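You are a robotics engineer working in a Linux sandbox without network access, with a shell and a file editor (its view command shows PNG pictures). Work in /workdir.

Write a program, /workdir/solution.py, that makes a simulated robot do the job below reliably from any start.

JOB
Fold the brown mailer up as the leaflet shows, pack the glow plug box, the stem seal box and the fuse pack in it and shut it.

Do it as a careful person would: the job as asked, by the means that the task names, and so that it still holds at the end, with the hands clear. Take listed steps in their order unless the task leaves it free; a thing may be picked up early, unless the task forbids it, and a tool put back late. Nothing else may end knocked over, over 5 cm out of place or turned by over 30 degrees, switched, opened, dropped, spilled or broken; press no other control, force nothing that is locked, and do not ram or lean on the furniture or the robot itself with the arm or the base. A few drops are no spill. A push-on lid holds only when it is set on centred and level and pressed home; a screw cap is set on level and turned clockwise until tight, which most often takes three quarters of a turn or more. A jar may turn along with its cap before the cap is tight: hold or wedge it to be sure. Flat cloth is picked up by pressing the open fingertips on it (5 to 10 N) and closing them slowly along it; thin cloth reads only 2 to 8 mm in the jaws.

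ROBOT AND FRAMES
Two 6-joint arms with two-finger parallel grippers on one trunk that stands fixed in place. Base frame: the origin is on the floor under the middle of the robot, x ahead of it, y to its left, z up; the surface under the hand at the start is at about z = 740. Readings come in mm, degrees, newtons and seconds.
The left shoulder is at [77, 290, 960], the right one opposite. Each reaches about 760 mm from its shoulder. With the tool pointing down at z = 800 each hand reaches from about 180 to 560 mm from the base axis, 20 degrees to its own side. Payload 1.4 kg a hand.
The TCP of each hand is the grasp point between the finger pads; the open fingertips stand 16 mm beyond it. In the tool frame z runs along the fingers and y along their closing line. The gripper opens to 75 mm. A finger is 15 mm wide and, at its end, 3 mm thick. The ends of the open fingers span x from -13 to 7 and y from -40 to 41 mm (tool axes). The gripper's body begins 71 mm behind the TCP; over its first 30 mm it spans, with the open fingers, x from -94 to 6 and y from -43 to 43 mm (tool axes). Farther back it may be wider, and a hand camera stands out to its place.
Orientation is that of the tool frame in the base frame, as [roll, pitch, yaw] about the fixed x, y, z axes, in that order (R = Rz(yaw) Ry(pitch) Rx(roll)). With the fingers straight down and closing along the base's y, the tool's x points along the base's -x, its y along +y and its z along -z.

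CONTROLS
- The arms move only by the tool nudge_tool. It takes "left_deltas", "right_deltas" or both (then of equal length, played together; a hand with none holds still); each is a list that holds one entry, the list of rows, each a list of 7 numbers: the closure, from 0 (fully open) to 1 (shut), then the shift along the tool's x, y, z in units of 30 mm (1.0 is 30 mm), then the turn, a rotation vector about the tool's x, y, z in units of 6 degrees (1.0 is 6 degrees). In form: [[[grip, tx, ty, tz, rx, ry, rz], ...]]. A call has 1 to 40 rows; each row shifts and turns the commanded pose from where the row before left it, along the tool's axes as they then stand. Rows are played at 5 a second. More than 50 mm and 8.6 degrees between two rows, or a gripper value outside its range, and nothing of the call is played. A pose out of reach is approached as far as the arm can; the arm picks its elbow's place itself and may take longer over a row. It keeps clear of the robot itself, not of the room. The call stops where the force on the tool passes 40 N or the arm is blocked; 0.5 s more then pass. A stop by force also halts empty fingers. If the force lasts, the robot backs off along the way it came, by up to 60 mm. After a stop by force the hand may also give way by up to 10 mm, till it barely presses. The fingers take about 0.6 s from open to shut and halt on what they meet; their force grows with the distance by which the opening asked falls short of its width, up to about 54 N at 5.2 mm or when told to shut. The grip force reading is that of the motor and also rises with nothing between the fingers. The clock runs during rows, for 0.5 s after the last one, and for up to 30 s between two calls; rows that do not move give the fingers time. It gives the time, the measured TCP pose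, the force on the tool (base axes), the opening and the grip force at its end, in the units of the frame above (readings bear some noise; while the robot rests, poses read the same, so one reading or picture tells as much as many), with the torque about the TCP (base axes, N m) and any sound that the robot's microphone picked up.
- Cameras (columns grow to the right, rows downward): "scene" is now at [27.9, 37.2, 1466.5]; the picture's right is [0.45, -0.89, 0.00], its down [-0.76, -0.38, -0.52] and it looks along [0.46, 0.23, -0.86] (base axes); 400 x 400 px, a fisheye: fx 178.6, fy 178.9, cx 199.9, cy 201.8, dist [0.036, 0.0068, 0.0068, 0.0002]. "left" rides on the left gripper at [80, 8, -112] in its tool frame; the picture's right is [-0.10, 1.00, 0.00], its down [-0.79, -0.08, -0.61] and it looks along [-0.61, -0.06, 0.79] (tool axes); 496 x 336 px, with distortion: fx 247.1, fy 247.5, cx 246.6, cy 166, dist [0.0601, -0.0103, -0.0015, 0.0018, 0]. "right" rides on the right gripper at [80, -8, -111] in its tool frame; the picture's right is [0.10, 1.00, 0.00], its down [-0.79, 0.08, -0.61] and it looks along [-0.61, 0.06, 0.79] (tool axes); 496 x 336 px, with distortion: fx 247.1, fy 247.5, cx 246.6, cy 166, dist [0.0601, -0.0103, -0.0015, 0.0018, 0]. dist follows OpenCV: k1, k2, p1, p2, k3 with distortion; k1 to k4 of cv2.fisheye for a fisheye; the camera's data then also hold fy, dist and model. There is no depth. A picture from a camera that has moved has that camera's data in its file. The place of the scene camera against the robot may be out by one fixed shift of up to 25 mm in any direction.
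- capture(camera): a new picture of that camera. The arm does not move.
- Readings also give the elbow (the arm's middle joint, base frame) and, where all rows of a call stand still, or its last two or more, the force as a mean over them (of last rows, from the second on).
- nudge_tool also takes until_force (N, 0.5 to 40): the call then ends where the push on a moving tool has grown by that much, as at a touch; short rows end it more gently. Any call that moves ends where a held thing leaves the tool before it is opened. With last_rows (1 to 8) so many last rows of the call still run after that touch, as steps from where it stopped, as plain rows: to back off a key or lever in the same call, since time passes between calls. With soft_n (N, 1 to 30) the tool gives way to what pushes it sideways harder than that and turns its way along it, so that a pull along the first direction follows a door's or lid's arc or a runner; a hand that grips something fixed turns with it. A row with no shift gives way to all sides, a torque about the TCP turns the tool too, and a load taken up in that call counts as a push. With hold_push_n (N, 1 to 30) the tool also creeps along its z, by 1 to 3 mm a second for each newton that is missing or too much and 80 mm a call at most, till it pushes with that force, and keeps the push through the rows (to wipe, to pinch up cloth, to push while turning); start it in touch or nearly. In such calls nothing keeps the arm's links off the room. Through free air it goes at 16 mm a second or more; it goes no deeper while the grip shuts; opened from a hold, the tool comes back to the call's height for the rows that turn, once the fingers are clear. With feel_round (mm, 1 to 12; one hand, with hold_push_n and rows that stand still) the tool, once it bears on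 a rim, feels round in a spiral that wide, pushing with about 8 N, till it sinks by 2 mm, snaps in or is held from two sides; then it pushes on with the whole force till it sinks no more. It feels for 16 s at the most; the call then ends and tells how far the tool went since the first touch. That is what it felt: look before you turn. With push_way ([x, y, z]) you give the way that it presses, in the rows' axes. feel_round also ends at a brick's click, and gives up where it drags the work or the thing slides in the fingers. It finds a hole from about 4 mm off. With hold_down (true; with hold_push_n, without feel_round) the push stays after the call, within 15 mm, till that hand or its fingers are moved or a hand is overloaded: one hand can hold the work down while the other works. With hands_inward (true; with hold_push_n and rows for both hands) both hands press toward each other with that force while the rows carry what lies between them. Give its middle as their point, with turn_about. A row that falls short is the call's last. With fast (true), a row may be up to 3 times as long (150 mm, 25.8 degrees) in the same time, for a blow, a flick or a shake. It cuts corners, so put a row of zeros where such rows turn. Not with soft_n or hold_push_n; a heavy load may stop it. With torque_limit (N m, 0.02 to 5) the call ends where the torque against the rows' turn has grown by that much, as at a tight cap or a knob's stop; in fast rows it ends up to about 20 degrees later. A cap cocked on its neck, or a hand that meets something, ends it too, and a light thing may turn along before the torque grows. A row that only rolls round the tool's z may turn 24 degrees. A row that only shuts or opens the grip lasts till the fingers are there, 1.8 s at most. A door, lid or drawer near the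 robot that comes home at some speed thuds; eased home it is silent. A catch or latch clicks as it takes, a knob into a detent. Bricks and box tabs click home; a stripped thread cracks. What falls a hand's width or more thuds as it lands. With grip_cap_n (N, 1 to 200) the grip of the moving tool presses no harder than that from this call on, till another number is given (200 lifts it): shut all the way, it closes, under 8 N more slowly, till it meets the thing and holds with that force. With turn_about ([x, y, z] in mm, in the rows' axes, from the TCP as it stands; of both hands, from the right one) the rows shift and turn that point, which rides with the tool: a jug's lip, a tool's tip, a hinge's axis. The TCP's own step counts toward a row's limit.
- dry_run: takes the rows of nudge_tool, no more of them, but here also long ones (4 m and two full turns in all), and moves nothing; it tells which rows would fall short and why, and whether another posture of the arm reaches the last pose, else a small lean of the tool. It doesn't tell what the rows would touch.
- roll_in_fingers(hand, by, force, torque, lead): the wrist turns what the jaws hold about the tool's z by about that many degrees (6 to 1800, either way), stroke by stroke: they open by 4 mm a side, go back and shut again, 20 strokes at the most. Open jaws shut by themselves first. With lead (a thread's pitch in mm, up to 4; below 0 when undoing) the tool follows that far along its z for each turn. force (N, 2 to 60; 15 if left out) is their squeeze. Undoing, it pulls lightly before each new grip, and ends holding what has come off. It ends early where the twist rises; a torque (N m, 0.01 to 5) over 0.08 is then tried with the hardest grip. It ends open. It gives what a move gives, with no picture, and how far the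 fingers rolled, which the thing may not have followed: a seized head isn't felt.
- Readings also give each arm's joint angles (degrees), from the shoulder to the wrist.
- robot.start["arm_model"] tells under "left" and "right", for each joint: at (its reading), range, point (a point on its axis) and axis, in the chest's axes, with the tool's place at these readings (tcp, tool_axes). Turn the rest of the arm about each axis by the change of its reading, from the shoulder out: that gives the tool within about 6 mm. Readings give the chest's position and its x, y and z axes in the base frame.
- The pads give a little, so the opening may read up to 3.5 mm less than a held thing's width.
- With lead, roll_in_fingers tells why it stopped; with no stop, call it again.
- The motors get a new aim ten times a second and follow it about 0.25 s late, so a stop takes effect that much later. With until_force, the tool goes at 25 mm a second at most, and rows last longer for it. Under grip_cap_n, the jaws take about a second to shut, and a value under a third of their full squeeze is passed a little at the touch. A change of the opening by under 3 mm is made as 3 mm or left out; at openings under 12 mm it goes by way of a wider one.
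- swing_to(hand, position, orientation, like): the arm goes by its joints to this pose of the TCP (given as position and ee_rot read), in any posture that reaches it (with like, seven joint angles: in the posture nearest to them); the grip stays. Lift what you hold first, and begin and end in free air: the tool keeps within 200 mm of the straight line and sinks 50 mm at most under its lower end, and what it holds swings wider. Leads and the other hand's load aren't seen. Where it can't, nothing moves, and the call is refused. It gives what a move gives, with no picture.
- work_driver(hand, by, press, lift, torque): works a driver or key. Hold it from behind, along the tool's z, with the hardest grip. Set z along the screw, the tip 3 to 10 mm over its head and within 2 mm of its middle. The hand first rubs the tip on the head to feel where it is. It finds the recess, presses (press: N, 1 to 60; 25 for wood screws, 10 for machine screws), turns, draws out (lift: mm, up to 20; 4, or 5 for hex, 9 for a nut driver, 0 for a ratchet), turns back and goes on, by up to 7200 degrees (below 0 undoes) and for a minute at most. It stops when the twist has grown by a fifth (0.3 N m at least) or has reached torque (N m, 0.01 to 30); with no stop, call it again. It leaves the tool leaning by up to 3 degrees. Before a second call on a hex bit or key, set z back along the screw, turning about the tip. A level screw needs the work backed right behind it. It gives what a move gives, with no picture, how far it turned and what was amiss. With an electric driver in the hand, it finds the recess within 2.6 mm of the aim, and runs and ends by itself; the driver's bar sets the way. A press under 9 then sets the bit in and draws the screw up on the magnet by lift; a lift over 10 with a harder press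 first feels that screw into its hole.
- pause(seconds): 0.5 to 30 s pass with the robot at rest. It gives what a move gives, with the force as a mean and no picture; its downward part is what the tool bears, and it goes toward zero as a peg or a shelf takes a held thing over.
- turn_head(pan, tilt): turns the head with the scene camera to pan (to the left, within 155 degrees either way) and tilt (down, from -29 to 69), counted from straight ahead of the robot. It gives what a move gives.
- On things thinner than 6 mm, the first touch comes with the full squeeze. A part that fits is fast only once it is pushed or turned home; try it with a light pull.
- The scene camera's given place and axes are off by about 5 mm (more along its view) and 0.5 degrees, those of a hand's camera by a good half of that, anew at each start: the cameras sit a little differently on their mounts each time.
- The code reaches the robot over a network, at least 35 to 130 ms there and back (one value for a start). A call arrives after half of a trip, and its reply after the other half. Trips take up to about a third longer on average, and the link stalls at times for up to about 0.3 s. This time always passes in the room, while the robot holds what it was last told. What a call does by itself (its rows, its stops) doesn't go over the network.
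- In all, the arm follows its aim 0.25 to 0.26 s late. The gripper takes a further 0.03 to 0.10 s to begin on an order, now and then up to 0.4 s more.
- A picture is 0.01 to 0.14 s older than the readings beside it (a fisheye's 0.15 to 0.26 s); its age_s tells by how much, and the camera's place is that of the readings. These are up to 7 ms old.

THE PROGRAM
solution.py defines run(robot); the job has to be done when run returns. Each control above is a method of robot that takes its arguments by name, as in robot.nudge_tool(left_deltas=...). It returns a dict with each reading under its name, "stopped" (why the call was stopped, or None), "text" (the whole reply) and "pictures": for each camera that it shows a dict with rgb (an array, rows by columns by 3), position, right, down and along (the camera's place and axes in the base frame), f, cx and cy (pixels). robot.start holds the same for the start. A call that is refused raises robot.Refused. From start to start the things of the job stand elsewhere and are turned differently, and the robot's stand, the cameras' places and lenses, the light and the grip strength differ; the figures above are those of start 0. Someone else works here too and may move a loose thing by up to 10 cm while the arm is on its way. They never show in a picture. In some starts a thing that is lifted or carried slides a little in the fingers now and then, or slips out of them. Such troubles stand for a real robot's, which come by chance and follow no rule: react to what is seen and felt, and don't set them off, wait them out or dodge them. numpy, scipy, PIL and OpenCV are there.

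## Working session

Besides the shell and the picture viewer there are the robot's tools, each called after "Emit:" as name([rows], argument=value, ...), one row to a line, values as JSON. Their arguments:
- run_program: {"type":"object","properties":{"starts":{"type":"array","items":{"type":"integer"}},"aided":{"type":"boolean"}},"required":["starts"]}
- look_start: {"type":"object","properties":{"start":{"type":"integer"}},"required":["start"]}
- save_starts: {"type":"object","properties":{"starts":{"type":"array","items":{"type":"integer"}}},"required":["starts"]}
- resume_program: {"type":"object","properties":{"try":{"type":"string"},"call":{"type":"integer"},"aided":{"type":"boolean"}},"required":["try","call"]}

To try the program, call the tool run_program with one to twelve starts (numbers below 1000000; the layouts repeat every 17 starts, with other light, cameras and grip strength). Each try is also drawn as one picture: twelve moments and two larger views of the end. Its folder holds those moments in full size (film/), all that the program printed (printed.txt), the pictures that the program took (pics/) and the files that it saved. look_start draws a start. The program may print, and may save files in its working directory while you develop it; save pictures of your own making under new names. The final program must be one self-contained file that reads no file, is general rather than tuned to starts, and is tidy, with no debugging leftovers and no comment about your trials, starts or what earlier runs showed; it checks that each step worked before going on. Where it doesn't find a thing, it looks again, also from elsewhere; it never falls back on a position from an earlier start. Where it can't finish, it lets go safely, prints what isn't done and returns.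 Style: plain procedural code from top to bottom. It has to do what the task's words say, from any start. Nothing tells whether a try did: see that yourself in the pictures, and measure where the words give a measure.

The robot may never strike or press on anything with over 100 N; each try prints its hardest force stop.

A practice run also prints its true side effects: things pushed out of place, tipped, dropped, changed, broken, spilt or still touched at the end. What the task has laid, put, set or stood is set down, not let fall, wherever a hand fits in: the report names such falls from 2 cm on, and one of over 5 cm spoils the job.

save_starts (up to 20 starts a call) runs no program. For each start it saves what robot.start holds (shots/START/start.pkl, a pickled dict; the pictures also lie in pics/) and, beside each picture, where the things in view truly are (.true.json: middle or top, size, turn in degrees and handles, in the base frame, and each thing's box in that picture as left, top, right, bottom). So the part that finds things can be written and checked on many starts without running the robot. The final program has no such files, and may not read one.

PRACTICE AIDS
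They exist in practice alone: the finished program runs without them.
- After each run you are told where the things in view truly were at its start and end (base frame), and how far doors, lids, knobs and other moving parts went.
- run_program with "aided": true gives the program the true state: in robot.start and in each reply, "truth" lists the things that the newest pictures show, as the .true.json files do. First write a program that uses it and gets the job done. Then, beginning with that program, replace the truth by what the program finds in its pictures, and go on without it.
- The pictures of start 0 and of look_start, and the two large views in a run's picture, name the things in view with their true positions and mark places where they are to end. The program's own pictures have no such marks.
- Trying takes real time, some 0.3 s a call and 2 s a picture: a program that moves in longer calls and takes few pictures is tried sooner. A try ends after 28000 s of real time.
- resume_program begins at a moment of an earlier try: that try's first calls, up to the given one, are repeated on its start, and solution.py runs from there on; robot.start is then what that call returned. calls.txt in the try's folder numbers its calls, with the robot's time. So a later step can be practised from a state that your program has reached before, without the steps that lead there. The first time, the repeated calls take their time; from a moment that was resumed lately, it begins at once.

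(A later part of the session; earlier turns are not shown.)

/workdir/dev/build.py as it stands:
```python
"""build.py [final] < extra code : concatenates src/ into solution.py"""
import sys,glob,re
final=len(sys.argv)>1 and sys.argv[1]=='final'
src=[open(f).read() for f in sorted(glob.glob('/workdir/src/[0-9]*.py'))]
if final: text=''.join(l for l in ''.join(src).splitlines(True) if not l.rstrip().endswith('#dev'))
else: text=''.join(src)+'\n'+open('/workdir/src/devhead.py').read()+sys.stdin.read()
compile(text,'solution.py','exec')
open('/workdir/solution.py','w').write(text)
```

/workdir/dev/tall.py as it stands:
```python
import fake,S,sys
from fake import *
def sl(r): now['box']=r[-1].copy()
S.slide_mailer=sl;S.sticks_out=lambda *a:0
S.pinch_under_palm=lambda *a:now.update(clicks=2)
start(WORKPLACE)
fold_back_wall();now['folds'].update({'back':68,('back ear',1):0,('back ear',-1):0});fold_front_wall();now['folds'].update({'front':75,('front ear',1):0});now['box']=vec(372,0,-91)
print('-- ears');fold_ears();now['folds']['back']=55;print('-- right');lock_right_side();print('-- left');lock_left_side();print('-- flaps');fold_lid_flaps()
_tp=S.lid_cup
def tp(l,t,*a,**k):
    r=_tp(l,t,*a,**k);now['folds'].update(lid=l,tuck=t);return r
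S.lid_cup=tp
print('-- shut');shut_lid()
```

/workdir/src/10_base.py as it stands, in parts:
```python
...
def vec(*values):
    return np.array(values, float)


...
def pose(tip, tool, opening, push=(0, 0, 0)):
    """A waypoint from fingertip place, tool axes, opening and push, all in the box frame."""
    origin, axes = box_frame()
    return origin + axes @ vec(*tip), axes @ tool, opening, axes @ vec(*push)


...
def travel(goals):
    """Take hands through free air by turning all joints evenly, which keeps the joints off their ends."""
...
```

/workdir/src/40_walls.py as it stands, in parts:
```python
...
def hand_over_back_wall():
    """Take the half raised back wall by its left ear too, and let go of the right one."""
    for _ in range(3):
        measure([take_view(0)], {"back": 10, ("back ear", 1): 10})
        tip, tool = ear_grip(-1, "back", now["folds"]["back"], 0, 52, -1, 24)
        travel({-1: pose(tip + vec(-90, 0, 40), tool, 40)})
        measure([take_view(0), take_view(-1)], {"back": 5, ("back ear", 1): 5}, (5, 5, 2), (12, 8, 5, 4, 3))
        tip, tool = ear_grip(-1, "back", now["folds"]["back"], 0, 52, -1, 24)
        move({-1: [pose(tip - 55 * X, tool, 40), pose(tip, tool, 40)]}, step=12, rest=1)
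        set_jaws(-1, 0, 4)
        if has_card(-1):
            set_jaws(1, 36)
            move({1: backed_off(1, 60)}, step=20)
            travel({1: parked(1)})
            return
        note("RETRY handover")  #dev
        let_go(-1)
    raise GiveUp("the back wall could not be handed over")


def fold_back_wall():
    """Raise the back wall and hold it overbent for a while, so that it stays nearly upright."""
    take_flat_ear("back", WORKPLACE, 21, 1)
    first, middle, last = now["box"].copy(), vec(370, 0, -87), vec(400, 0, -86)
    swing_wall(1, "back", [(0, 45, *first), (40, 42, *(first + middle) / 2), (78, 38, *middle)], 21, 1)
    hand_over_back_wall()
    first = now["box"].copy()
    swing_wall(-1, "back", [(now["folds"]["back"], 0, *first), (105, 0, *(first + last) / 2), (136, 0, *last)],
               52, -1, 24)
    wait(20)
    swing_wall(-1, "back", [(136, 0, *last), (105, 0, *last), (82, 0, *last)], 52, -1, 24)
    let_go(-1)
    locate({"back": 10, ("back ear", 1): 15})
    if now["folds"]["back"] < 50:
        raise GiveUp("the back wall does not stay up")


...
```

```bash
cd /workdir && grep -n "RETRY pack" -B12 runs/0[5-7]*/log.txt | cut -c1-230 | head -70; grep -h "left the tool" runs/07*/log.txt | awk '{print $2}' | sort | uniq -c
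```

```text
runs/071_start1754/log.txt-428-1165 pick_up l[-417.  -13.   84.] e[ 1. -1.  2.] F[ 0.  0. -1.] o75  
runs/071_start1754/log.txt-429-carton glow plug box [446.9 433.8  28. ] 0.81 0.87 [449.0, 433.0, 748.0] -152.0
runs/071_start1754/log.txt-430-1167 pick_up l[-430.   -0.   17.] e[-1. -1.  2.] F[-1.  0. -2.] o75  
runs/071_start1754/log.txt-431-1180 pick_up l[-432.   -1.    2.] e[-2. -2. -1.] F[0. 0. 1.] o52  
runs/071_start1754/log.txt-432-1183 pick_up l[-431.    1.    2.] e[-1. -0. -1.] F[-1.  2. -0.] o42  
runs/071_start1754/log.txt-433-1184 pick_up l[-430.   -0.   14.] e[-1. -1. -4.] F[ 1. -3.  4.] o42  
runs/071_start1754/log.txt-434-held 41.8 0.6391842707075738
runs/071_start1754/log.txt-435-1186 set_down l[-431.    1.   43.] e[-1. -0. -2.] F[1. 0. 1.] o32   !! stopped in row 3 (left hand): LEFT
runs/071_start1754/log.txt-436-1187 move r[ 500. -152.  220.] e[ 1.  1. -0.] F[0. 2. 2.] o75 l[-430.    1.   43.] e[-0.  0. -2.] F[ 2. -2.  1.] o17  
runs/071_start1754/log.txt-437-1189 set_down l[-430.    2.   44.] e[-0.  0. -1.] F[1. 0. 2.] o52  
runs/071_start1754/log.txt-438-1194 set_down l[ 11.   9. 117.] e[1. 2. 2.] F[ 2.  4. -0.] o52  box(422,5,-97) lid=-1
runs/071_start1754/log.txt-439-1196 put_in l[-230.   -6.  130.] e[-0.  2. -0.] F[ 1. -3.  0.] o75  
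runs/071_start1754/log.txt:440:RETRY pack
--
runs/074_start119010/log.txt-402-1062 put_in r[216. -13. 128.] e[ 2. -2. -2.] F[ 1. -2.  0.] o75  
runs/074_start119010/log.txt-403-measured [421.1   7.9 -93.6] {}
runs/074_start119010/log.txt-404-1070 pick_up r[462. 118.  77.] e[-0. -2.  1.] F[ 0. -1. -2.] o75  
runs/074_start119010/log.txt-405-carton fuse pack [ 540.8 -459.4   -1.2] 0.91 0.97 [544.0, -463.0, 748.0] -1.0
runs/074_start119010/log.txt-406-1072 pick_up r[457. 151.  15.] e[-2. -1.  0.] F[ 1.  4. -2.] o75  
runs/074_start119010/log.txt-407-1085 pick_up r[459. 154.   2.] e[ 0.  2. -1.] F[-2. -3.  1.] o56  
runs/074_start119010/log.txt-408-1091 pick_up r[459. 153.   2.] e[ 0.  1. -1.] F[-1. -1. -0.] o0  
runs/074_start119010/log.txt-409-1092 pick_up r[459. 153.  13.] e[-0.  1. -4.] F[ 0. -1.  3.] o0  
runs/074_start119010/log.txt-410-held 0.0 0.07504679165685957
runs/074_start119010/log.txt-411-1093 pick_up r[458. 151.   4.] e[-1. -2.  1.] F[-0.  0. -2.] o0  
runs/074_start119010/log.txt-412-1095 pick_up r[458. 152.   4.] e[-0. -0.  1.] F[ 2.  3. -2.] o75  
runs/074_start119010/log.txt-413-1096 pick_up r[459. 156.  70.] e[ 1.  4. -2.] F[-1.  1.  2.] o75  
runs/074_start119010/log.txt:414:RETRY pack
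--
runs/074_start221004/log.txt-413-1116 put_in r[277. -12. 130.] e[ 0. -1. -0.] F[ 1. -3.  0.] o75  
runs/074_start221004/log.txt-414-measured [421.4   4.7 -94.2] {}
runs/074_start221004/log.txt-415-1125 pick_up l[-372.   90.   84.] e[ 0. -2.  2.] F[ 1. -3. -0.] o75  
runs/074_start221004/log.txt-416-carton glow plug box [556.8 367.3 344.2] 0.8 0.98 [556.0, 367.0, 748.0] -16.0
runs/074_start221004/log.txt-417-1127 pick_up l[-373.  111.   21.] e[-2. -1.  6.] F[ 0. -1. -2.] o75  
runs/074_start221004/log.txt-418-1142 pick_up l[-372.  112.    1.] e[-1. -1. -1.] F[0. 2. 1.] o52  
runs/074_start221004/log.txt-419-1147 pick_up l[-372.  112.    1.] e[-1. -1. -1.] F[ 0. -0.  1.] o0  
runs/074_start221004/log.txt-420-1148 pick_up l[-371.  111.   14.] e[-1. -2. -2.] F[-1. -0.  2.] o0  
runs/074_start221004/log.txt-421-held 0.0 -0.28482777929059466
runs/074_start221004/log.txt-422-1149 pick_up l[-371.  110.    6.] e[-0. -2.  4.] F[-0.  3. -2.] o0  
runs/074_start221004/log.txt-423-1151 pick_up l[-371.  111.    4.] e[-0. -2.  2.] F[ 0. -1. -1.] o75  
runs/074_start221004/log.txt-424-1153 pick_up l[-373.  117.   72.] e[-2.  4. -1.] F[ 0. -0.  2.] o75  
runs/074_start221004/log.txt:425:RETRY pack
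```

```bash
cd /workdir && grep -h "^set " runs/07[024]*/log.txt | cut -c1-330 | head -12; cat dev/sum.sh; cat src/devhead.py | head -80
```

```text
set [440.8  71.4   4.5] 53.2 {'name': 'stem seal box', 'centre': [402.0, -422.0, 748.0], 'size': [85.0, 54.0, 17.0], 'yaw': 179.0, 'tilt': 0, 'foot_top_z': [740.0, 757.0]}
set [-263.7  133.     3.5] 42.3 {'name': 'glow plug box', 'centre': [501.0, 403.0, 749.0], 'size': [115.0, 42.0, 17.0], 'yaw': -29.0, 'tilt': 0, 'foot_top_z': [740.0, 757.0]}
set [512.7 187.5  -1.2] 45.2 {'name': 'fuse pack', 'centre': [503.0, -379.0, 749.0], 'size': [76.0, 46.0, 17.0], 'yaw': -180.0, 'tilt': 0, 'foot_top_z': [740.0, 757.0]}
set [505.8 307.9  -0.9] 53.3 {'name': 'stem seal box', 'centre': [619.0, -380.0, 748.0], 'size': [85.0, 54.0, 17.0], 'yaw': 179.0, 'tilt': 0, 'foot_top_z': [740.0, 757.0]}
set [-26.    1.9   4.9] 52.9 {'name': 'stem seal box', 'centre': [423.0, 35.0, 752.0], 'size': [85.0, 54.0, 17.0], 'yaw': 176.0, 'tilt': 0, 'foot_top_z': [743.0, 760.0]}
set [36.9  2.3  4.2] 45.2 {'name': 'fuse pack', 'centre': [419.0, -25.0, 752.0], 'size': [76.0, 46.0, 17.0], 'yaw': 176.0, 'tilt': 0, 'foot_top_z': [743.0, 760.0]}
set [ 9.4  1.8 23.5] 41.6 {'name': 'glow plug box', 'centre': [424.0, 5.0, 773.0], 'size': [115.0, 42.0, 17.0], 'yaw': -94.0, 'tilt': 13, 'foot_top_z': [760.0, 786.0]}
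set [-296.1 -344.6    9.2] 52.5 {'name': 'stem seal box', 'centre': [463.0, -443.0, 749.0], 'size': [85.0, 54.0, 17.0], 'yaw': -180.0, 'tilt': 0, 'foot_top_z': [740.0, 757.0]}
set [-216.7 -440.     5.6] 45.2 {'name': 'fuse pack', 'centre': [587.0, -442.0, 748.0], 'size': [76.0, 46.0, 17.0], 'yaw': -180.0, 'tilt': 0, 'foot_top_z': [740.0, 757.0]}
set [ -96.  -238.     2.7] 45.1 {'name': 'fuse pack', 'centre': [566.0, -383.0, 749.0], 'size': [76.0, 46.0, 17.0], 'yaw': -2.0, 'tilt': 0, 'foot_top_z': [740.0, 757.0]}
set [-223.2  509.5    0.2] 41.7 {'name': 'glow plug box', 'centre': [504.0, 381.0, 749.0], 'size': [115.0, 42.0, 17.0], 'yaw': 0.0, 'tilt': 0, 'foot_top_z': [740.0, 757.0]}
set [-24.2   1.5   5.4] 53.2 {'name': 'stem seal box', 'centre': [424.0, 35.0, 752.0], 'size': [85.0, 54.0, 17.0], 'yaw': 177.0, 'tilt': 0, 'foot_top_z': [743.0, 760.0]}
#!/bin/bash
n=${1:-$(ls -d /workdir/runs/*/ | sort -V | tail -1 | xargs basename | cut -d_ -f1)}
for d in $(ls -d /workdir/runs/${n}_*/ | sort -V); do s=${d##*start}; s=${s%/}
echo "## $(basename $d) L$((s%17)): $(grep MARK $d/log.txt | sed -E 's/=== MARK (.*) t ([0-9]+).*/\1@\2/' | tail -${2:-1} | tr '\n' ' ') $(grep -c ^park $d/log.txt) parks $(grep -E "RETRY|^moved" $d/log.txt | cut -c1-60| tr '\n' ' ')"
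grep -E '!!' $d/log.txt | sed -E 's/^([0-9]+ [a-z_]+).*!! /\1 /; s/out of reach, approached as far as the arm can//; s/\(1 is at the shoulder\)//' | cut -c1-130 | head -4; grep -E "Error" $d/printed.txt | tail -1
done
import pickle as _pk, glob as _gl, sys as _sys
np.set_printoptions(precision=1, suppress=True, linewidth=220)
DEV = {"log": None, "views": [], "marks": {}, "truth": {}}
SHORT = {"front wall": "F", "back wall": "B", "lid": "lid", "tuck flap": "tuck"}
for _s in ("left", "right"):
    for _k, _v in {"front ear": "fe", "back ear": "be", "outer wall": "o", "wall top": "t", "inner wall": "i", "lid wing": "w"}.items():
        SHORT[_s + " " + _k] = _s[0].upper() + _v
def note(*a):
    if DEV["log"] is None: DEV["log"] = open("log.txt", "w")
    print(*a, file=DEV["log"], flush=True)
def truth(name, r=None):
    return next((t for t in (r or now["reading"]).get("truth", []) if t["name"] == name), None)
def parts(r=None, changed=False):
    r = r or now["reading"]; m = truth("brown mailer", r); d = {}
    if m: d["box"] = f"({m['centre'][0]:.0f},{m['centre'][1]:.0f},{m['yaw']:.0f}" + (f" z{m['centre'][2]-741:.0f} t{m['tilt']}" if m["tilt"] or m["centre"][2] > 742 else "") + ")"
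    d.update({SHORT[t['name'][13:]] + "=": f"{t['now']:.0f}".replace("-0", "0") for t in sorted(r.get("truth", []), key=lambda t: t["name"]) if "now" in t and t["name"][13:] in SHORT})
    old = DEV.setdefault("old", {})
    out = " ".join(k + v for k, v in d.items() if (v != old.get(k, "0") if changed else v != "0"))
    old.update(d)
    return out
def report(paths, bad=False):
    r = now["reading"]; f = _sys._getframe(2)
    name = f.f_code.co_name
    extra = [l.replace("the held thing left the tool; the commanded pose is now the measured one", "LEFT")[:150] for l in r["text"].split("\n") if not l.startswith(("stops so far", "t:", "left_", "right_", "chest", "head", "left joints", "right joints"))]
    if name in DEV.get("quiet", ("travel", "withdraw", "bear_down")) and not extra: return
    if name in ("set_jaws", "travel"): name = f.f_back.f_code.co_name
    s = f"{r['t']:.0f} {name[:10]} "
    for side in paths:
        h = HANDS[side]
        s += f"{h[0]}{tip_of(side).round()} e{(tip_of(side) - to_box(now['goal'][side][0])).round()} F{-(r[h + '_contact_force'] @ box_frame()[1]).round()} o{r[h + '_opening']:.0f} "
    note(s, parts(changed=True), *(["!!"] if extra and "heard" not in extra[0] else []), *extra)
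    if (truth("brown mailer") or {"tilt": 0})["tilt"] > 25: note("!!! FAILED tipped"); raise GiveUp("tipped")
def keep_view(view, reply):
    DEV["views"].append(dict(view, truth=reply.get("truth"), now={k: _pk.loads(_pk.dumps(v)) for k, v in now.items() if k not in ("robot", "reading")}))
    _pk.dump(DEV["views"][-1], open(f"view{len(DEV['views']) - 1:03d}.pkl", "wb"))
def _key(r): return (r["t"], *r["left_position"], *r["right_position"])
def mark(name):
    wait(0.5); now["mark"] = name
    DEV["marks"][_key(now["reading"])] = _pk.dumps({k: v for k, v in now.items() if k not in ("robot", "reading")})
    _pk.dump(DEV["marks"], open("marks.pkl", "wb"))
    parts(changed=True); note("=== MARK", name, "t", now["reading"]["t"], " ".join(k + v for k, v in DEV["old"].items() if k == "box" or abs(float(v)) > 3).replace("box(", "("), "own", now["box"].round())
def resumed(robot):
    k = np.array(_key(robot.start))
    M = [(np.abs(np.array(m) - k).sum(), -i, f, m, d) for i, f in enumerate(sorted(_gl.glob("/workdir/runs/*/marks.pkl"))) for m, d in _pk.load(open(f, "rb")).items()]
    best = min(M, key=lambda m: m[:2])
    note("resumed", best[2][14:], round(best[0], 1))
    now["clicks"] = 0
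    now.update(_pk.loads(best[4]))
    now["robot"], now["reading"] = robot, robot.start
    return now.get("mark")
def need(name, **ranges):
    take_view(0); mark(name); parts(changed=True)
    seen = [SHORT[t['name'][13:]] for t in now["reading"].get("truth", []) if "now" in t and t["name"][13:] in SHORT]
    for k, (lo, hi) in ranges.items():
        v = DEV.get("old", {}).get(k + "=")
        if v is not None and k in seen and not lo <= float(v) <= hi:
            note("!!! FAILED", name, k, v); raise GiveUp(name)
```

```bash
cd /workdir && python3 - <<'E'
p='src/40_walls.py';s=open(p).read()
s=s.replace("travel({-1: pose(tip + vec(-90, 0, 40), tool, 40)})","travel({-1: pose(tip + vec(-75, -22, 15), tool, 40)})")
s=s.replace('vec(370, 0, -87), vec(400, 0, -86)','vec(366, -4, -85), vec(400, 0, -86)')
open(p,'w').write(s)
E
(echo "STOP='back'"; cat dev/full.py) | python3 dev/build.py; cd dev; python3 tall.py | head -8; cat full.py; grep -h "swing_wall r" ../runs/07[24]*/log.txt | grep -E "B=(7|6)" | grep Rbe | cut -c1-150 | head -30
```

```text
swing_wall:78  l z7
swing_wall:78  r z3
swing_wall:78  r z4
-- ears
set_jaws:301  r front:5fin-
hold_front:51  r front:5fin-
fold_ear:80  l front ear-:5fin+
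fold_ear:81  l front:0fin- front ear-:6fin-
STAGES=list(zip(["placed","back","front","ears","first side","sides","packed","flaps","shut"],STEPS.values(),
 [{},dict(B=(60,100)),dict(F=(60,100)),dict(Lfe=(75,105),Lbe=(75,105),Rfe=(75,105),Rbe=(75,105)),dict(Ri=(85,95),Ro=(87,93)),dict(Li=(85,95),Lo=(87,93)),{},{},dict(lid=(86,95))]))
def run(robot):
  try:
    if robot.start["t"]>1: todo=STAGES[[s[0] for s in STAGES].index(resumed(robot))+1:]
    else: begin(robot);todo=STAGES
    for name,do,ranges in todo:
        do()
        need(name,**ranges)
        if name==STOP: break
  except GiveUp as e:
    note("!!! GAVE UP",e);take_view(0);mark("gave up")
    for side in HANDS:
        with suppress(GiveUp,robot.Refused): let_go_safely(side)
241 swing_wall r[118.  46.  55.] e[-5. -8. -0.] F[-1.  1. -3.] o2  box(376,17,-95 z1 t1) B=73 F=1 Rbe=29
427 swing_wall r[120.  46.  54.] e[-3. -8. -1.] F[-1.  1. -3.] o2  box(372,10,-92 z3 t2) B=73 F=2 Rbe=33
400 swing_wall r[121.  47.  55.] e[-2. -7.  0.] F[-0.  0. -3.] o2  box(375,12,-92 z2 t1) B=73 F=2 Rbe=32
453 swing_wall r[118.  48.  55.] e[-5. -6.  0.] F[-0. -0. -3.] o2  box(374,13,-92 z2 t2) B=73 F=2 Rbe=32
418 swing_wall r[124.  47.  54.] e[ 0. -7. -0.] F[-1.  0. -2.] o2  box(378,11,-93 z2 t2) B=73 F=2 Rbe=32
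395 swing_wall r[119.  47.  55.] e[-4. -6.  0.] F[-0.  0. -3.] o2  box(380,18,-96 z1 t1) B=74 F=1 Rbe=29
411 swing_wall r[119.  48.  56.] e[-4. -6.  1.] F[-1. -0. -4.] o2  box(378,14,-93 z2 t1) B=73 F=1 Rbe=32
326 swing_wall r[119.  46.  55.] e[-4. -8.  0.] F[-0. -0. -4.] o2  box(378,13,-94 z2 t1) B=74 F=1 Lbe=1 Lw=1 lid=-1 Rbe=31
447 swing_wall r[120.  46.  54.] e[-4. -8. -1.] F[-0.  1. -3.] o2  box(374,13,-93 z2 t1) B=73 F=1 Rbe=32
423 swing_wall r[121.  45.  54.] e[-3. -8. -1.] F[ 1.  1. -4.] o2  box(376,12,-93 z2 t1) B=74 F=1 Rbe=32
387 swing_wall r[119.  48.  54.] e[-4. -6. -0.] F[-1.  0. -3.] o2  box(384,22,-99) B=74 Rbe=25
407 swing_wall r[120.  47.  54.] e[-3. -7. -1.] F[-0.  1. -3.] o2  box(377,13,-93 z2 t2) B=73 F=2 Rbe=32
407 swing_wall r[119.  47.  53.] e[-4. -7. -1.] F[-1. -0. -2.] o2  box(380,16,-95 z2 t1) B=73 F=1 Rbe=30
407 swing_wall r[118.  48.  53.] e[-5. -6. -2.] F[-0.  0. -3.] o2  box(377,15,-95) B=74 Rbe=29
463 swing_wall r[120.  47.  54.] e[-4. -7. -1.] F[-1. -0. -3.] o2  box(378,16,-94 z1 t1) B=74 Rbe=30
378 swing_wall r[118.  48.  55.] e[-5. -6.  0.] F[-1.  1. -4.] o2  box(379,14,-95 z2 t1) B=74 Rbe=29
280 swing_wall r[116.  49.  55.] e[-7. -5.  0.] F[ 0.  0. -4.] o2  box(386,22,-97) B=74 Rbe=27
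238 swing_wall r[120.  47.  55.] e[-4. -7.  0.] F[-0. -0. -3.] o2  box(376,15,-95 z2 t1) B=74 F=1 Rbe=30
411 swing_wall r[120.  47.  55.] e[-3. -7.  1.] F[ 0.  0. -2.] o2  box(377,13,-94 z2 t2) B=73 F=2 Rbe=31
335 swing_wall r[120.  46.  54.] e[-3. -8. -1.] F[-1.  0. -4.] o2  box(373,12,-93 z2 t1) B=74 F=1 Rbe=32
```

```bash
cd /workdir && grep -l "box(386,22,-97)" runs/07*/log.txt; grep -l "box(380,18,-96" runs/07*/log.txt
```

```text
runs/074_start238005/log.txt
runs/071_start1751/log.txt
runs/072_start1762/log.txt
```

Emit:
run_program(starts=[136011,238005,1762,255013,272006,289015], aided=true)

```text
start 136011: the program ran to its end; ended at 452 s after 273 calls; force stops 0; side effects: none; picture: runs/075_start136011/film.png
truly, at the start (base frame, mm): brown mailer middle [442.0, -40.0, 741.0], turned -110.0 degrees; glow plug box middle [430.0, 303.0, 748.0], turned 161.0 degrees; brown mailer inside top [445.0, -42.0, 743.0], turned -110.0 degrees; stem seal box middle [295.0, -435.0, 748.0], turned 1.0 degrees; fuse pack middle [420.0, -378.0, 748.0], turned 25.0 degrees; brown mailer right inner wall middle [365.0, -246.0, 741.0], turned to 0.0 degrees (shut 90.0, open 0.0); brown mailer left front ear middle [396.0, 113.0, 741.0], turned to -0.0 degrees (shut 90.0, open 0.0); brown mailer front wall middle [350.0, -6.0, 741.0], turned to 0.0 degrees (shut 90.0, open 0.0); brown mailer right wall top middle [379.0, -209.0, 741.0], turned to 0.0 degrees (shut 90.0, open 0.0); brown mailer right outer wall middle [393.0, -172.0, 741.0], turned to 0.0 degrees (shut 90.0, open 0.0); brown mailer right front ear middle [306.0, -126.0, 741.0], turned to -0.0 degrees (shut 90.0, open 0.0); brown mailer left outer wall middle [490.0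, 91.0, 741.0], turned to 0.0 degrees (shut 90.0, open 0.0); brown mailer left wall top middle [504.0, 128.0, 741.0], turned to 0.0 degrees (shut 90.0, open 0.0); brown mailer right back ear middle [488.0, -194.0, 741.0], turned to 0.0 degrees (shut 90.0, open 0.0); brown mailer left inner wall middle [518.0, 165.0, 741.0], turned to 0.0 degrees (shut 90.0, open 0.0); brown mailer left back ear middle [577.0, 46.0, 741.0], turned to 0.0 degrees (shut 90.0, open 0.0)
truly, at the end (base frame, mm): brown mailer middle [402.0, 0.0, 741.0], turned -86.0 degrees; glow plug box middle [500.0, 378.0, 748.0], turned 179.0 degrees; brown mailer inside top [406.0, 0.0, 743.0], turned -86.0 degrees; stem seal box middle [498.0, -461.0, 748.0], turned 29.0 degrees; fuse pack middle [505.0, -322.0, 748.0], turned 0.0 degrees; brown mailer left inner wall middle [385.0, 218.0, 743.0], turned to 0.6 degrees (shut 90.0, open 0.0); brown mailer right inner wall middle [419.0, -219.0, 744.0], turned to 1.2 degrees (shut 90.0, open 0.0); brown mailer left wall top middle [388.0, 179.0, 742.0], turned to 1.0 degrees (shut 90.0, open 0.0); brown mailer right wall top middle [416.0, -180.0, 742.0], turned to 1.2 degrees (shut 90.0, open 0.0); brown mailer right front ear middle [316.0, -135.0, 742.0], turned to 0.3 degrees (shut 90.0, open 0.0); brown mailer left front ear middle [296.0, 119.0, 743.0], turned to 0.9 degrees (shut 90.0, open 0.0); brown mailer left outer wall middle [391.0, 139.0, 742.0], turned to 0.1 degrees (shut 90.0, open 0.0); brown mailer left lid wing middle [489.0, 126.0, 870.0], turned to 0.0 degrees (shut 90.0, open 0.0)
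truly, parts that move: brown mailer right inner wall turns from 90 (shut) to 0 (open) degrees: 0 at the start, 0 to 1.2 on the way, 1.2 at the end; brown mailer left front ear turns from 90 (shut) to 0 (open) degrees: -0 at the start, -0 to 0.9 on the way, 0.9 at the end; brown mailer front wall turns from 90 (shut) to 0 (open) degrees: 0 at the start, 0 to 1.7 on the way, 1.2 at the end; brown mailer right wall top turns from 90 (shut) to 0 (open) degrees: 0 at the start, 0 to 1.2 on the way, 1.2 at the end; brown mailer right outer wall turns from 90 (shut) to 0 (open) degrees: 0 at the start, -3 to 0.3 on the way, 0.3 at the end; brown mailer right front ear turns from 90 (shut) to 0 (open) degrees: -0 at the start, -0 to 0.3 on the way, 0.3 at the end; brown mailer left outer wall turns from 90 (shut) to 0 (open) degrees: 0 at the start, -1.2 to 0.1 on the way, 0.1 at the end; brown mailer left wall top turns from 90 (shut) to 0 (open) degrees: 0 at the start, 0 to 1.2 on the way, 1 at the end

start 238005: the program ran to its end; ended at 335 s after 199 calls; force stops 0; side effects: none; picture: runs/075_start238005/film.png
truly, at the start (base frame, mm): brown mailer middle [423.0, -172.0, 741.0], turned -32.0 degrees; glow plug box middle [373.0, 376.0, 748.0], turned 1.0 degrees; brown mailer inside top [425.0, -168.0, 743.0], turned -32.0 degrees; stem seal box middle [334.0, -398.0, 748.0], turned 159.0 degrees; fuse pack middle [448.0, -514.0, 748.0], turned 59.0 degrees; brown mailer left back ear middle [366.0, -22.0, 741.0], turned to 0.0 degrees (shut 90.0, open 0.0); brown mailer left inner wall middle [237.0, -56.0, 741.0], turned to 0.0 degrees (shut 90.0, open 0.0); brown mailer left wall top middle [270.0, -77.0, 741.0], turned to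 0.0 degrees (shut 90.0, open 0.0); brown mailer left outer wall middle [304.0, -98.0, 741.0], turned to 0.0 degrees (shut 90.0, open 0.0); brown mailer left lid wing middle [424.0, 57.0, 741.0], turned to 0.0 degrees (shut 90.0, open 0.0); brown mailer front wall middle [372.0, -255.0, 741.0], turned to 0.0 degrees (shut 90.0, open 0.0); brown mailer left front ear middle [264.0, -186.0, 741.0], turned to -0.0 degrees (shut 90.0, open 0.0); brown mailer back wall middle [475.0, -88.0, 741.0], turned to -0.0 degrees (shut 90.0, open 0.0); brown mailer right front ear middle [481.0, -321.0, 741.0], turned to -0.0 degrees (shut 90.0, open 0.0); brown mailer lid middle [526.0, -6.0, 741.0], turned to -0.0 degrees (shut 90.0, open 0.0); brown mailer tuck flap middle [575.0, 73.0, 741.0], turned to -0.0 degrees (shut 90.0, open 0.0)
truly, at the end (base frame, mm): brown mailer middle [405.0, -1.0, 741.0], turned -85.0 degrees; glow plug box middle [504.0, 381.0, 748.0], turned 0.0 degrees; brown mailer inside top [409.0, -1.0, 743.0], turned -85.0 degrees; stem seal box middle [334.0, -398.0, 748.0], turned 159.0 degrees; fuse pack middle [448.0, -514.0, 748.0], turned 59.0 degrees; brown mailer left inner wall middle [384.0, 217.0, 743.0], turned to 0.7 degrees (shut 90.0, open 0.0); brown mailer right inner wall middle [426.0, -219.0, 744.0], turned to 1.2 degrees (shut 90.0, open 0.0); brown mailer left wall top middle [388.0, 178.0, 742.0], turned to 0.9 degrees (shut 90.0, open 0.0); brown mailer right front ear middle [321.0, -137.0, 742.0], turned to 0.3 degrees (shut 90.0, open 0.0); brown mailer right wall top middle [422.0, -180.0, 742.0], turned to 1.2 degrees (shut 90.0, open 0.0); brown mailer left front ear middle [297.0, 117.0, 743.0], turned to 0.8 degrees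 (shut 90.0, open 0.0); brown mailer left outer wall middle [392.0, 138.0, 742.0], turned to 0.0 degrees (shut 90.0, open 0.0)
truly, parts that move: brown mailer left back ear turns from 90 (shut) to 0 (open) degrees: 0 at the start, -1 to 1.5 on the way, -1 at the end; brown mailer left inner wall turns from 90 (shut) to 0 (open) degrees: 0 at the start, 0 to 0.8 on the way, 0.7 at the end; brown mailer left wall top turns from 90 (shut) to 0 (open) degrees: 0 at the start, 0 to 1.2 on the way, 0.9 at the end; brown mailer left outer wall turns from 90 (shut) to 0 (open) degrees: 0 at the start, -1 to 0 on the way, 0 at the end; brown mailer left lid wing turns from 90 (shut) to 0 (open) degrees: 0 at the start, 0 to 0 on the way, 0 at the end; brown mailer front wall turns from 90 (shut) to 0 (open) degrees: 0 at the start, 0 to 2.1 on the way, 1.2 at the end; brown mailer left front ear turns from 90 (shut) to 0 (open) degrees: -0 at the start, -0 to 0.8 on the way, 0.8 at the end; brown mailer back wall turns from 90 (shut) to 0 (open) degrees: -0 at the start, -0.1 to 133.8 on the way, 75.2 at the end

start 1762: the program ran to its end; ended at 469 s after 293 calls; force stops 0; side effects: none; picture: runs/075_start1762/film.png
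truly, at the start (base frame, mm): brown mailer middle [442.0, -40.0, 741.0], turned -110.0 degrees; glow plug box middle [430.0, 303.0, 748.0], turned 161.0 degrees; brown mailer inside top [445.0, -42.0, 743.0], turned -110.0 degrees; stem seal box middle [295.0, -435.0, 748.0], turned 1.0 degrees; fuse pack middle [420.0, -378.0, 748.0], turned 25.0 degrees; brown mailer right inner wall middle [365.0, -246.0, 741.0], turned to 0.0 degrees (shut 90.0, open 0.0); brown mailer right wall top middle [379.0, -209.0, 741.0], turned to 0.0 degrees (shut 90.0, open 0.0); brown mailer right outer wall middle [393.0, -172.0, 741.0], turned to 0.0 degrees (shut 90.0, open 0.0); brown mailer right front ear middle [306.0, -126.0, 741.0], turned to -0.0 degrees (shut 90.0, open 0.0); brown mailer front wall middle [350.0, -6.0, 741.0], turned to 0.0 degrees (shut 90.0, open 0.0); brown mailer right back ear middle [488.0, -194.0, 741.0], turned to 0.0 degrees (shut 90.0, open 0.0); brown mailer left front ear middle [396.0, 113.0, 741.0], turned to -0.0 degrees (shut 90.0, open 0.0); brown mailer left outer wall middle [490.0, 91.0, 741.0], turned to 0.0 degrees (shut 90.0, open 0.0); brown mailer right lid wing middle [582.0, -220.0, 741.0], turned to 0.0 degrees (shut 90.0, open 0.0); brown mailer left wall top middle [504.0, 128.0, 741.0], turned to 0.0 degrees (shut 90.0, open 0.0); brown mailer back wall middle [534.0, -75.0, 741.0], turned to -0.0 degrees (shut 90.0, open 0.0)
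truly, at the end (base frame, mm): brown mailer middle [403.0, 0.0, 741.0], turned -86.0 degrees; glow plug box middle [502.0, 380.0, 748.0], turned -180.0 degrees; brown mailer inside top [407.0, 0.0, 743.0], turned -86.0 degrees; stem seal box middle [496.0, -463.0, 748.0], turned 29.0 degrees; fuse pack middle [504.0, -341.0, 748.0], turned 0.0 degrees; brown mailer left inner wall middle [386.0, 218.0, 743.0], turned to 0.9 degrees (shut 90.0, open 0.0); brown mailer right inner wall middle [419.0, -219.0, 743.0], turned to 1.2 degrees (shut 90.0, open 0.0); brown mailer left wall top middle [389.0, 179.0, 742.0], turned to 1.0 degrees (shut 90.0, open 0.0); brown mailer right wall top middle [416.0, -179.0, 742.0], turned to 1.1 degrees (shut 90.0, open 0.0); brown mailer right front ear middle [316.0, -135.0, 742.0], turned to 0.2 degrees (shut 90.0, open 0.0); brown mailer left front ear middle [297.0, 120.0, 743.0], turned to 0.9 degrees (shut 90.0, open 0.0); brown mailer left outer wall middle [392.0, 140.0, 742.0], turned to 0.3 degrees (shut 90.0, open 0.0)
truly, parts that move: brown mailer right inner wall turns from 90 (shut) to 0 (open) degrees: 0 at the start, 0 to 1.2 on the way, 1.2 at the end; brown mailer right wall top turns from 90 (shut) to 0 (open) degrees: 0 at the start, 0 to 1.1 on the way, 1.1 at the end; brown mailer right outer wall turns from 90 (shut) to 0 (open) degrees: 0 at the start, -3.2 to 0.2 on the way, 0 at the end; brown mailer right front ear turns from 90 (shut) to 0 (open) degrees: -0 at the start, -0 to 0.2 on the way, 0.2 at the end; brown mailer front wall turns from 90 (shut) to 0 (open) degrees: 0 at the start, 0 to 1.3 on the way, 1.2 at the end; brown mailer right back ear turns from 90 (shut) to 0 (open) degrees: 0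 at the start, 0 to 45.5 on the way, 10.3 at the end; brown mailer left front ear turns from 90 (shut) to 0 (open) degrees: -0 at the start, -0 to 0.9 on the way, 0.9 at the end; brown mailer left outer wall turns from 90 (shut) to 0 (open) degrees: 0 at the start, -1.3 to 0.3 on the way, 0.3 at the end

start 255013: the program ran to its end; ended at 366 s after 224 calls; force stops 0; side effects: none; picture: runs/075_start255013/film.png
truly, at the start (base frame, mm): brown mailer middle [358.0, -139.0, 741.0], turned -117.0 degrees; glow plug box middle [262.0, 333.0, 748.0], turned 137.0 degrees; brown mailer inside top [361.0, -141.0, 743.0], turned -117.0 degrees; stem seal box middle [291.0, -458.0, 748.0], turned -82.0 degrees; fuse pack middle [513.0, -485.0, 748.0], turned -118.0 degrees; brown mailer left front ear middle [329.0, 18.0, 741.0], turned to -0.0 degrees (shut 90.0, open 0.0); brown mailer front wall middle [271.0, -95.0, 741.0], turned to 0.0 degrees (shut 90.0, open 0.0); brown mailer left outer wall middle [421.0, -14.0, 741.0], turned to 0.0 degrees (shut 90.0, open 0.0); brown mailer left wall top middle [439.0, 22.0, 741.0], turned to 0.0 degrees (shut 90.0, open 0.0); brown mailer right front ear middle [214.0, -210.0, 741.0], turned to -0.0 degrees (shut 90.0, open 0.0); brown mailer left inner wall middle [456.0, 57.0, 741.0], turned to 0.0 degrees (shut 90.0, open 0.0); brown mailer left back ear middle [502.0, -69.0, 741.0], turned to 0.0 degrees (shut 90.0, open 0.0); brown mailer back wall middle [446.0, -183.0, 741.0], turned to -0.0 degrees (shut 90.0, open 0.0); brown mailer right outer wall middle [295.0, -264.0, 741.0], turned to 0.0 degrees (shut 90.0, open 0.0); brown mailer right wall top middle [277.0, -300.0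, 741.0], turned to 0.0 degrees (shut 90.0, open 0.0); brown mailer right inner wall middle [259.0, -335.0, 741.0], turned to 0.0 degrees (shut 90.0, open 0.0)
truly, at the end (base frame, mm): brown mailer middle [406.0, -1.0, 741.0], turned -85.0 degrees; glow plug box middle [462.0, 398.0, 748.0], turned 149.0 degrees; brown mailer inside top [410.0, -1.0, 743.0], turned -85.0 degrees; stem seal box middle [291.0, -458.0, 748.0], turned -82.0 degrees; fuse pack middle [427.0, -421.0, 748.0], turned -180.0 degrees; brown mailer left inner wall middle [388.0, 217.0, 743.0], turned to 0.5 degrees (shut 90.0, open 0.0); brown mailer right inner wall middle [424.0, -219.0, 744.0], turned to 1.2 degrees (shut 90.0, open 0.0); brown mailer left wall top middle [392.0, 178.0, 742.0], turned to 0.9 degrees (shut 90.0, open 0.0); brown mailer right wall top middle [421.0, -180.0, 742.0], turned to 1.2 degrees (shut 90.0, open 0.0); brown mailer right front ear middle [320.0, -136.0, 742.0], turned to 0.3 degrees (shut 90.0, open 0.0); brown mailer left front ear middle [299.0, 118.0, 743.0], turned to 0.8 degrees (shut 90.0, open 0.0); brown mailer left outer wall middle [395.0, 138.0, 742.0], turned to 0.1 degrees (shut 90.0, open 0.0)
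truly, parts that move: brown mailer left front ear turns from 90 (shut) to 0 (open) degrees: -0 at the start, -0 to 0.9 on the way, 0.8 at the end; brown mailer front wall turns from 90 (shut) to 0 (open) degrees: 0 at the start, 0 to 1.3 on the way, 1.2 at the end; brown mailer left outer wall turns from 90 (shut) to 0 (open) degrees: 0 at the start, -1.1 to 0.1 on the way, 0.1 at the end; brown mailer left wall top turns from 90 (shut) to 0 (open) degrees: 0 at the start, 0 to 1.3 on the way, 0.9 at the end; brown mailer right front ear turns from 90 (shut) to 0 (open) degrees: -0 at the start, -0 to 0.3 on the way, 0.3 at the end; brown mailer left inner wall turns from 90 (shut) to 0 (open) degrees: 0 at the start, 0 to 0.7 on the way, 0.5 at the end; brown mailer left back ear turns from 90 (shut) to 0 (open) degrees: 0 at the start, -0.7 to 1.6 on the way, -0.7 at the end; brown mailer back wall turns from 90 (shut) to 0 (open) degrees: -0 at the start, -0 to 134.4 on the way, 75.8 at the end

start 272006: the program ran to its end; ended at 383 s after 219 calls; force stops 0; side effects: none; picture: runs/075_start272006/film.png
truly, at the start (base frame, mm): brown mailer middle [364.0, -122.0, 741.0], turned -83.0 degrees; glow plug box middle [528.0, 219.0, 748.0], turned 97.0 degrees; brown mailer inside top [368.0, -121.0, 743.0], turned -83.0 degrees; stem seal box middle [613.0, -378.0, 748.0], turned 62.0 degrees; fuse pack middle [425.0, -463.0, 748.0], turned 177.0 degrees; brown mailer left front ear middle [252.0, -7.0, 741.0], turned to -0.0 degrees (shut 90.0, open 0.0); brown mailer right front ear middle [283.0, -260.0, 741.0], turned to 0.0 degrees (shut 90.0, open 0.0); brown mailer left outer wall middle [347.0, 17.0, 741.0], turned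 to 0.0 degrees (shut 90.0, open 0.0); brown mailer right outer wall middle [381.0, -261.0, 741.0], turned to 0.0 degrees (shut 90.0, open 0.0); brown mailer left wall top middle [342.0, 57.0, 741.0], turned to 0.0 degrees (shut 90.0, open 0.0); brown mailer right wall top middle [386.0, -300.0, 741.0], turned to 0.0 degrees (shut 90.0, open 0.0); brown mailer left inner wall middle [337.0, 96.0, 741.0], turned to 0.0 degrees (shut 90.0, open 0.0); brown mailer front wall middle [267.0, -134.0, 741.0], turned to 0.0 degrees (shut 90.0, open 0.0); brown mailer right inner wall middle [390.0, -339.0, 741.0], turned to 0.0 degrees (shut 90.0, open 0.0); brown mailer right back ear middle [475.0, -237.0, 741.0], turned to 0.0 degrees (shut 90.0, open 0.0); brown mailer left back ear middle [444.0, 17.0, 741.0], turned to 0.0 degrees (shut 90.0, open 0.0)
truly, at the end (base frame, mm): brown mailer middle [406.0, -1.0, 742.0], turned -85.0 degrees; glow plug box middle [506.0, 380.0, 748.0], turned 180.0 degrees; brown mailer inside top [410.0, 0.0, 743.0], turned -85.0 degrees; stem seal box middle [695.0, -365.0, 748.0], turned 62.0 degrees; fuse pack middle [425.0, -463.0, 748.0], turned 177.0 degrees; brown mailer left inner wall middle [388.0, 218.0, 743.0], turned to 0.9 degrees (shut 90.0, open 0.0); brown mailer right inner wall middle [425.0, -219.0, 743.0], turned to 1.2 degrees (shut 90.0, open 0.0); brown mailer left wall top middle [391.0, 179.0, 742.0], turned to 1.0 degrees (shut 90.0, open 0.0); brown mailer right wall top middle [421.0, -180.0, 742.0], turned to 1.1 degrees (shut 90.0, open 0.0); brown mailer right front ear middle [321.0, -136.0, 742.0], turned to 0.2 degrees (shut 90.0, open 0.0); brown mailer left front ear middle [299.0, 118.0, 743.0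], turned to 1.1 degrees (shut 90.0, open 0.0); brown mailer left outer wall middle [394.0, 139.0, 741.0], turned to -0.0 degrees (shut 90.0, open 0.0)
truly, parts that move: brown mailer left front ear turns from 90 (shut) to 0 (open) degrees: -0 at the start, -0 to 1.1 on the way, 1.1 at the end; brown mailer right front ear turns from 90 (shut) to 0 (open) degrees: 0 at the start, 0 to 0.2 on the way, 0.2 at the end; brown mailer left outer wall turns from 90 (shut) to 0 (open) degrees: 0 at the start, -1 to 0 on the way, -0 at the end; brown mailer right outer wall turns from 90 (shut) to 0 (open) degrees: 0 at the start, 0 to 0 on the way, 0 at the end; brown mailer left wall top turns from 90 (shut) to 0 (open) degrees: 0 at the start, 0 to 1.2 on the way, 1 at the end; brown mailer right wall top turns from 90 (shut) to 0 (open) degrees: 0 at the start, 0 to 1.1 on the way, 1.1 at the end; brown mailer left inner wall turns from 90 (shut) to 0 (open) degrees: 0 at the start, 0 to 1 on the way, 0.9 at the end; brown mailer front wall turns from 90 (shut) to 0 (open) degrees: 0 at the start, 0 to 1.9 on the way, 1.2 at the end

start 289015: the program ran to its end; ended at 371 s after 227 calls; force stops 0; side effects: none; picture: runs/075_start289015/film.png
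truly, at the start (base frame, mm): brown mailer middle [337.0, 103.0, 741.0], turned -85.0 degrees; glow plug box middle [438.0, 470.0, 748.0], turned -118.0 degrees; brown mailer inside top [341.0, 103.0, 743.0], turned -85.0 degrees; stem seal box middle [356.0, -239.0, 748.0], turned -144.0 degrees; fuse pack middle [495.0, -126.0, 748.0], turned -36.0 degrees; brown mailer left outer wall middle [326.0, 242.0, 741.0], turned to 0.0 degrees (shut 90.0, open 0.0); brown mailer left wall top middle [322.0, 282.0, 741.0], turned to 0.0 degrees (shut 90.0, open 0.0); brown mailer left back ear middle [423.0, 238.0, 741.0], turned to 0.0 degrees (shut 90.0, open 0.0); brown mailer left front ear middle [230.0, 222.0, 741.0], turned to -0.0 degrees (shut 90.0, open 0.0); brown mailer left inner wall middle [319.0, 321.0, 741.0], turned to 0.0 degrees (shut 90.0, open 0.0); brown mailer back wall middle [435.0, 111.0, 741.0], turned to -0.0 degrees (shut 90.0, open 0.0); brown mailer front wall middle [240.0, 95.0, 741.0], turned to 0.0 degrees (shut 90.0, open 0.0); brown mailer right front ear middle [252.0, -32.0, 741.0], turned to -0.0 degrees (shut 90.0, open 0.0); brown mailer left lid wing middle [521.0, 238.0, 741.0], turned to 0.0 degrees (shut 90.0, open 0.0); brown mailer right wall top middle [352.0, -76.0, 741.0], turned to 0.0 degrees (shut 90.0, open 0.0); brown mailer right outer wall middle [349.0, -37.0, 741.0], turned to -0.0 degrees (shut 90.0, open 0.0)
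truly, at the end (base frame, mm): brown mailer middle [406.0, -1.0, 741.0], turned -86.0 degrees; glow plug box middle [438.0, 470.0, 748.0], turned -118.0 degrees; brown mailer inside top [410.0, -1.0, 743.0], turned -86.0 degrees; stem seal box middle [504.0, -378.0, 748.0], turned -179.0 degrees; fuse pack middle [387.0, -421.0, 748.0], turned -1.0 degrees; brown mailer left inner wall middle [389.0, 217.0, 743.0], turned to 0.8 degrees (shut 90.0, open 0.0); brown mailer right inner wall middle [423.0, -220.0, 743.0], turned to 1.2 degrees (shut 90.0, open 0.0); brown mailer left wall top middle [392.0, 178.0, 742.0], turned to 1.0 degrees (shut 90.0, open 0.0); brown mailer right wall top middle [420.0, -181.0, 742.0], turned to 1.1 degrees (shut 90.0, open 0.0); brown mailer right front ear middle [319.0, -136.0, 742.0], turned to 0.1 degrees (shut 90.0, open 0.0); brown mailer left front ear middle [300.0, 119.0, 743.0], turned to 1.1 degrees (shut 90.0, open 0.0); brown mailer left outer wall middle [395.0, 138.0, 742.0], turned to 0.0 degrees (shut 90.0, open 0.0)
truly, parts that move: brown mailer left outer wall turns from 90 (shut) to 0 (open) degrees: 0 at the start, -1 to 0 on the way, 0 at the end; brown mailer left wall top turns from 90 (shut) to 0 (open) degrees: 0 at the start, 0 to 1.2 on the way, 1 at the end; brown mailer left back ear turns from 90 (shut) to 0 (open) degrees: 0 at the start, -0.3 to 1.3 on the way, 0.1 at the end; brown mailer left front ear turns from 90 (shut) to 0 (open) degrees: -0 at the start, -0 to 1.1 on the way, 1.1 at the end; brown mailer left inner wall turns from 90 (shut) to 0 (open) degrees: 0 at the start, 0 to 0.9 on the way, 0.8 at the end; brown mailer back wall turns from 90 (shut) to 0 (open) degrees: -0 at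 the start, -0 to 133 on the way, 73.8 at the end; brown mailer front wall turns from 90 (shut) to 0 (open) degrees: 0 at the start, 0 to 2.3 on the way, 1.1 at the end; brown mailer right front ear turns from 90 (shut) to 0 (open) degrees: -0 at the start, -0 to 0.1 on the way, 0.1 at the end
```

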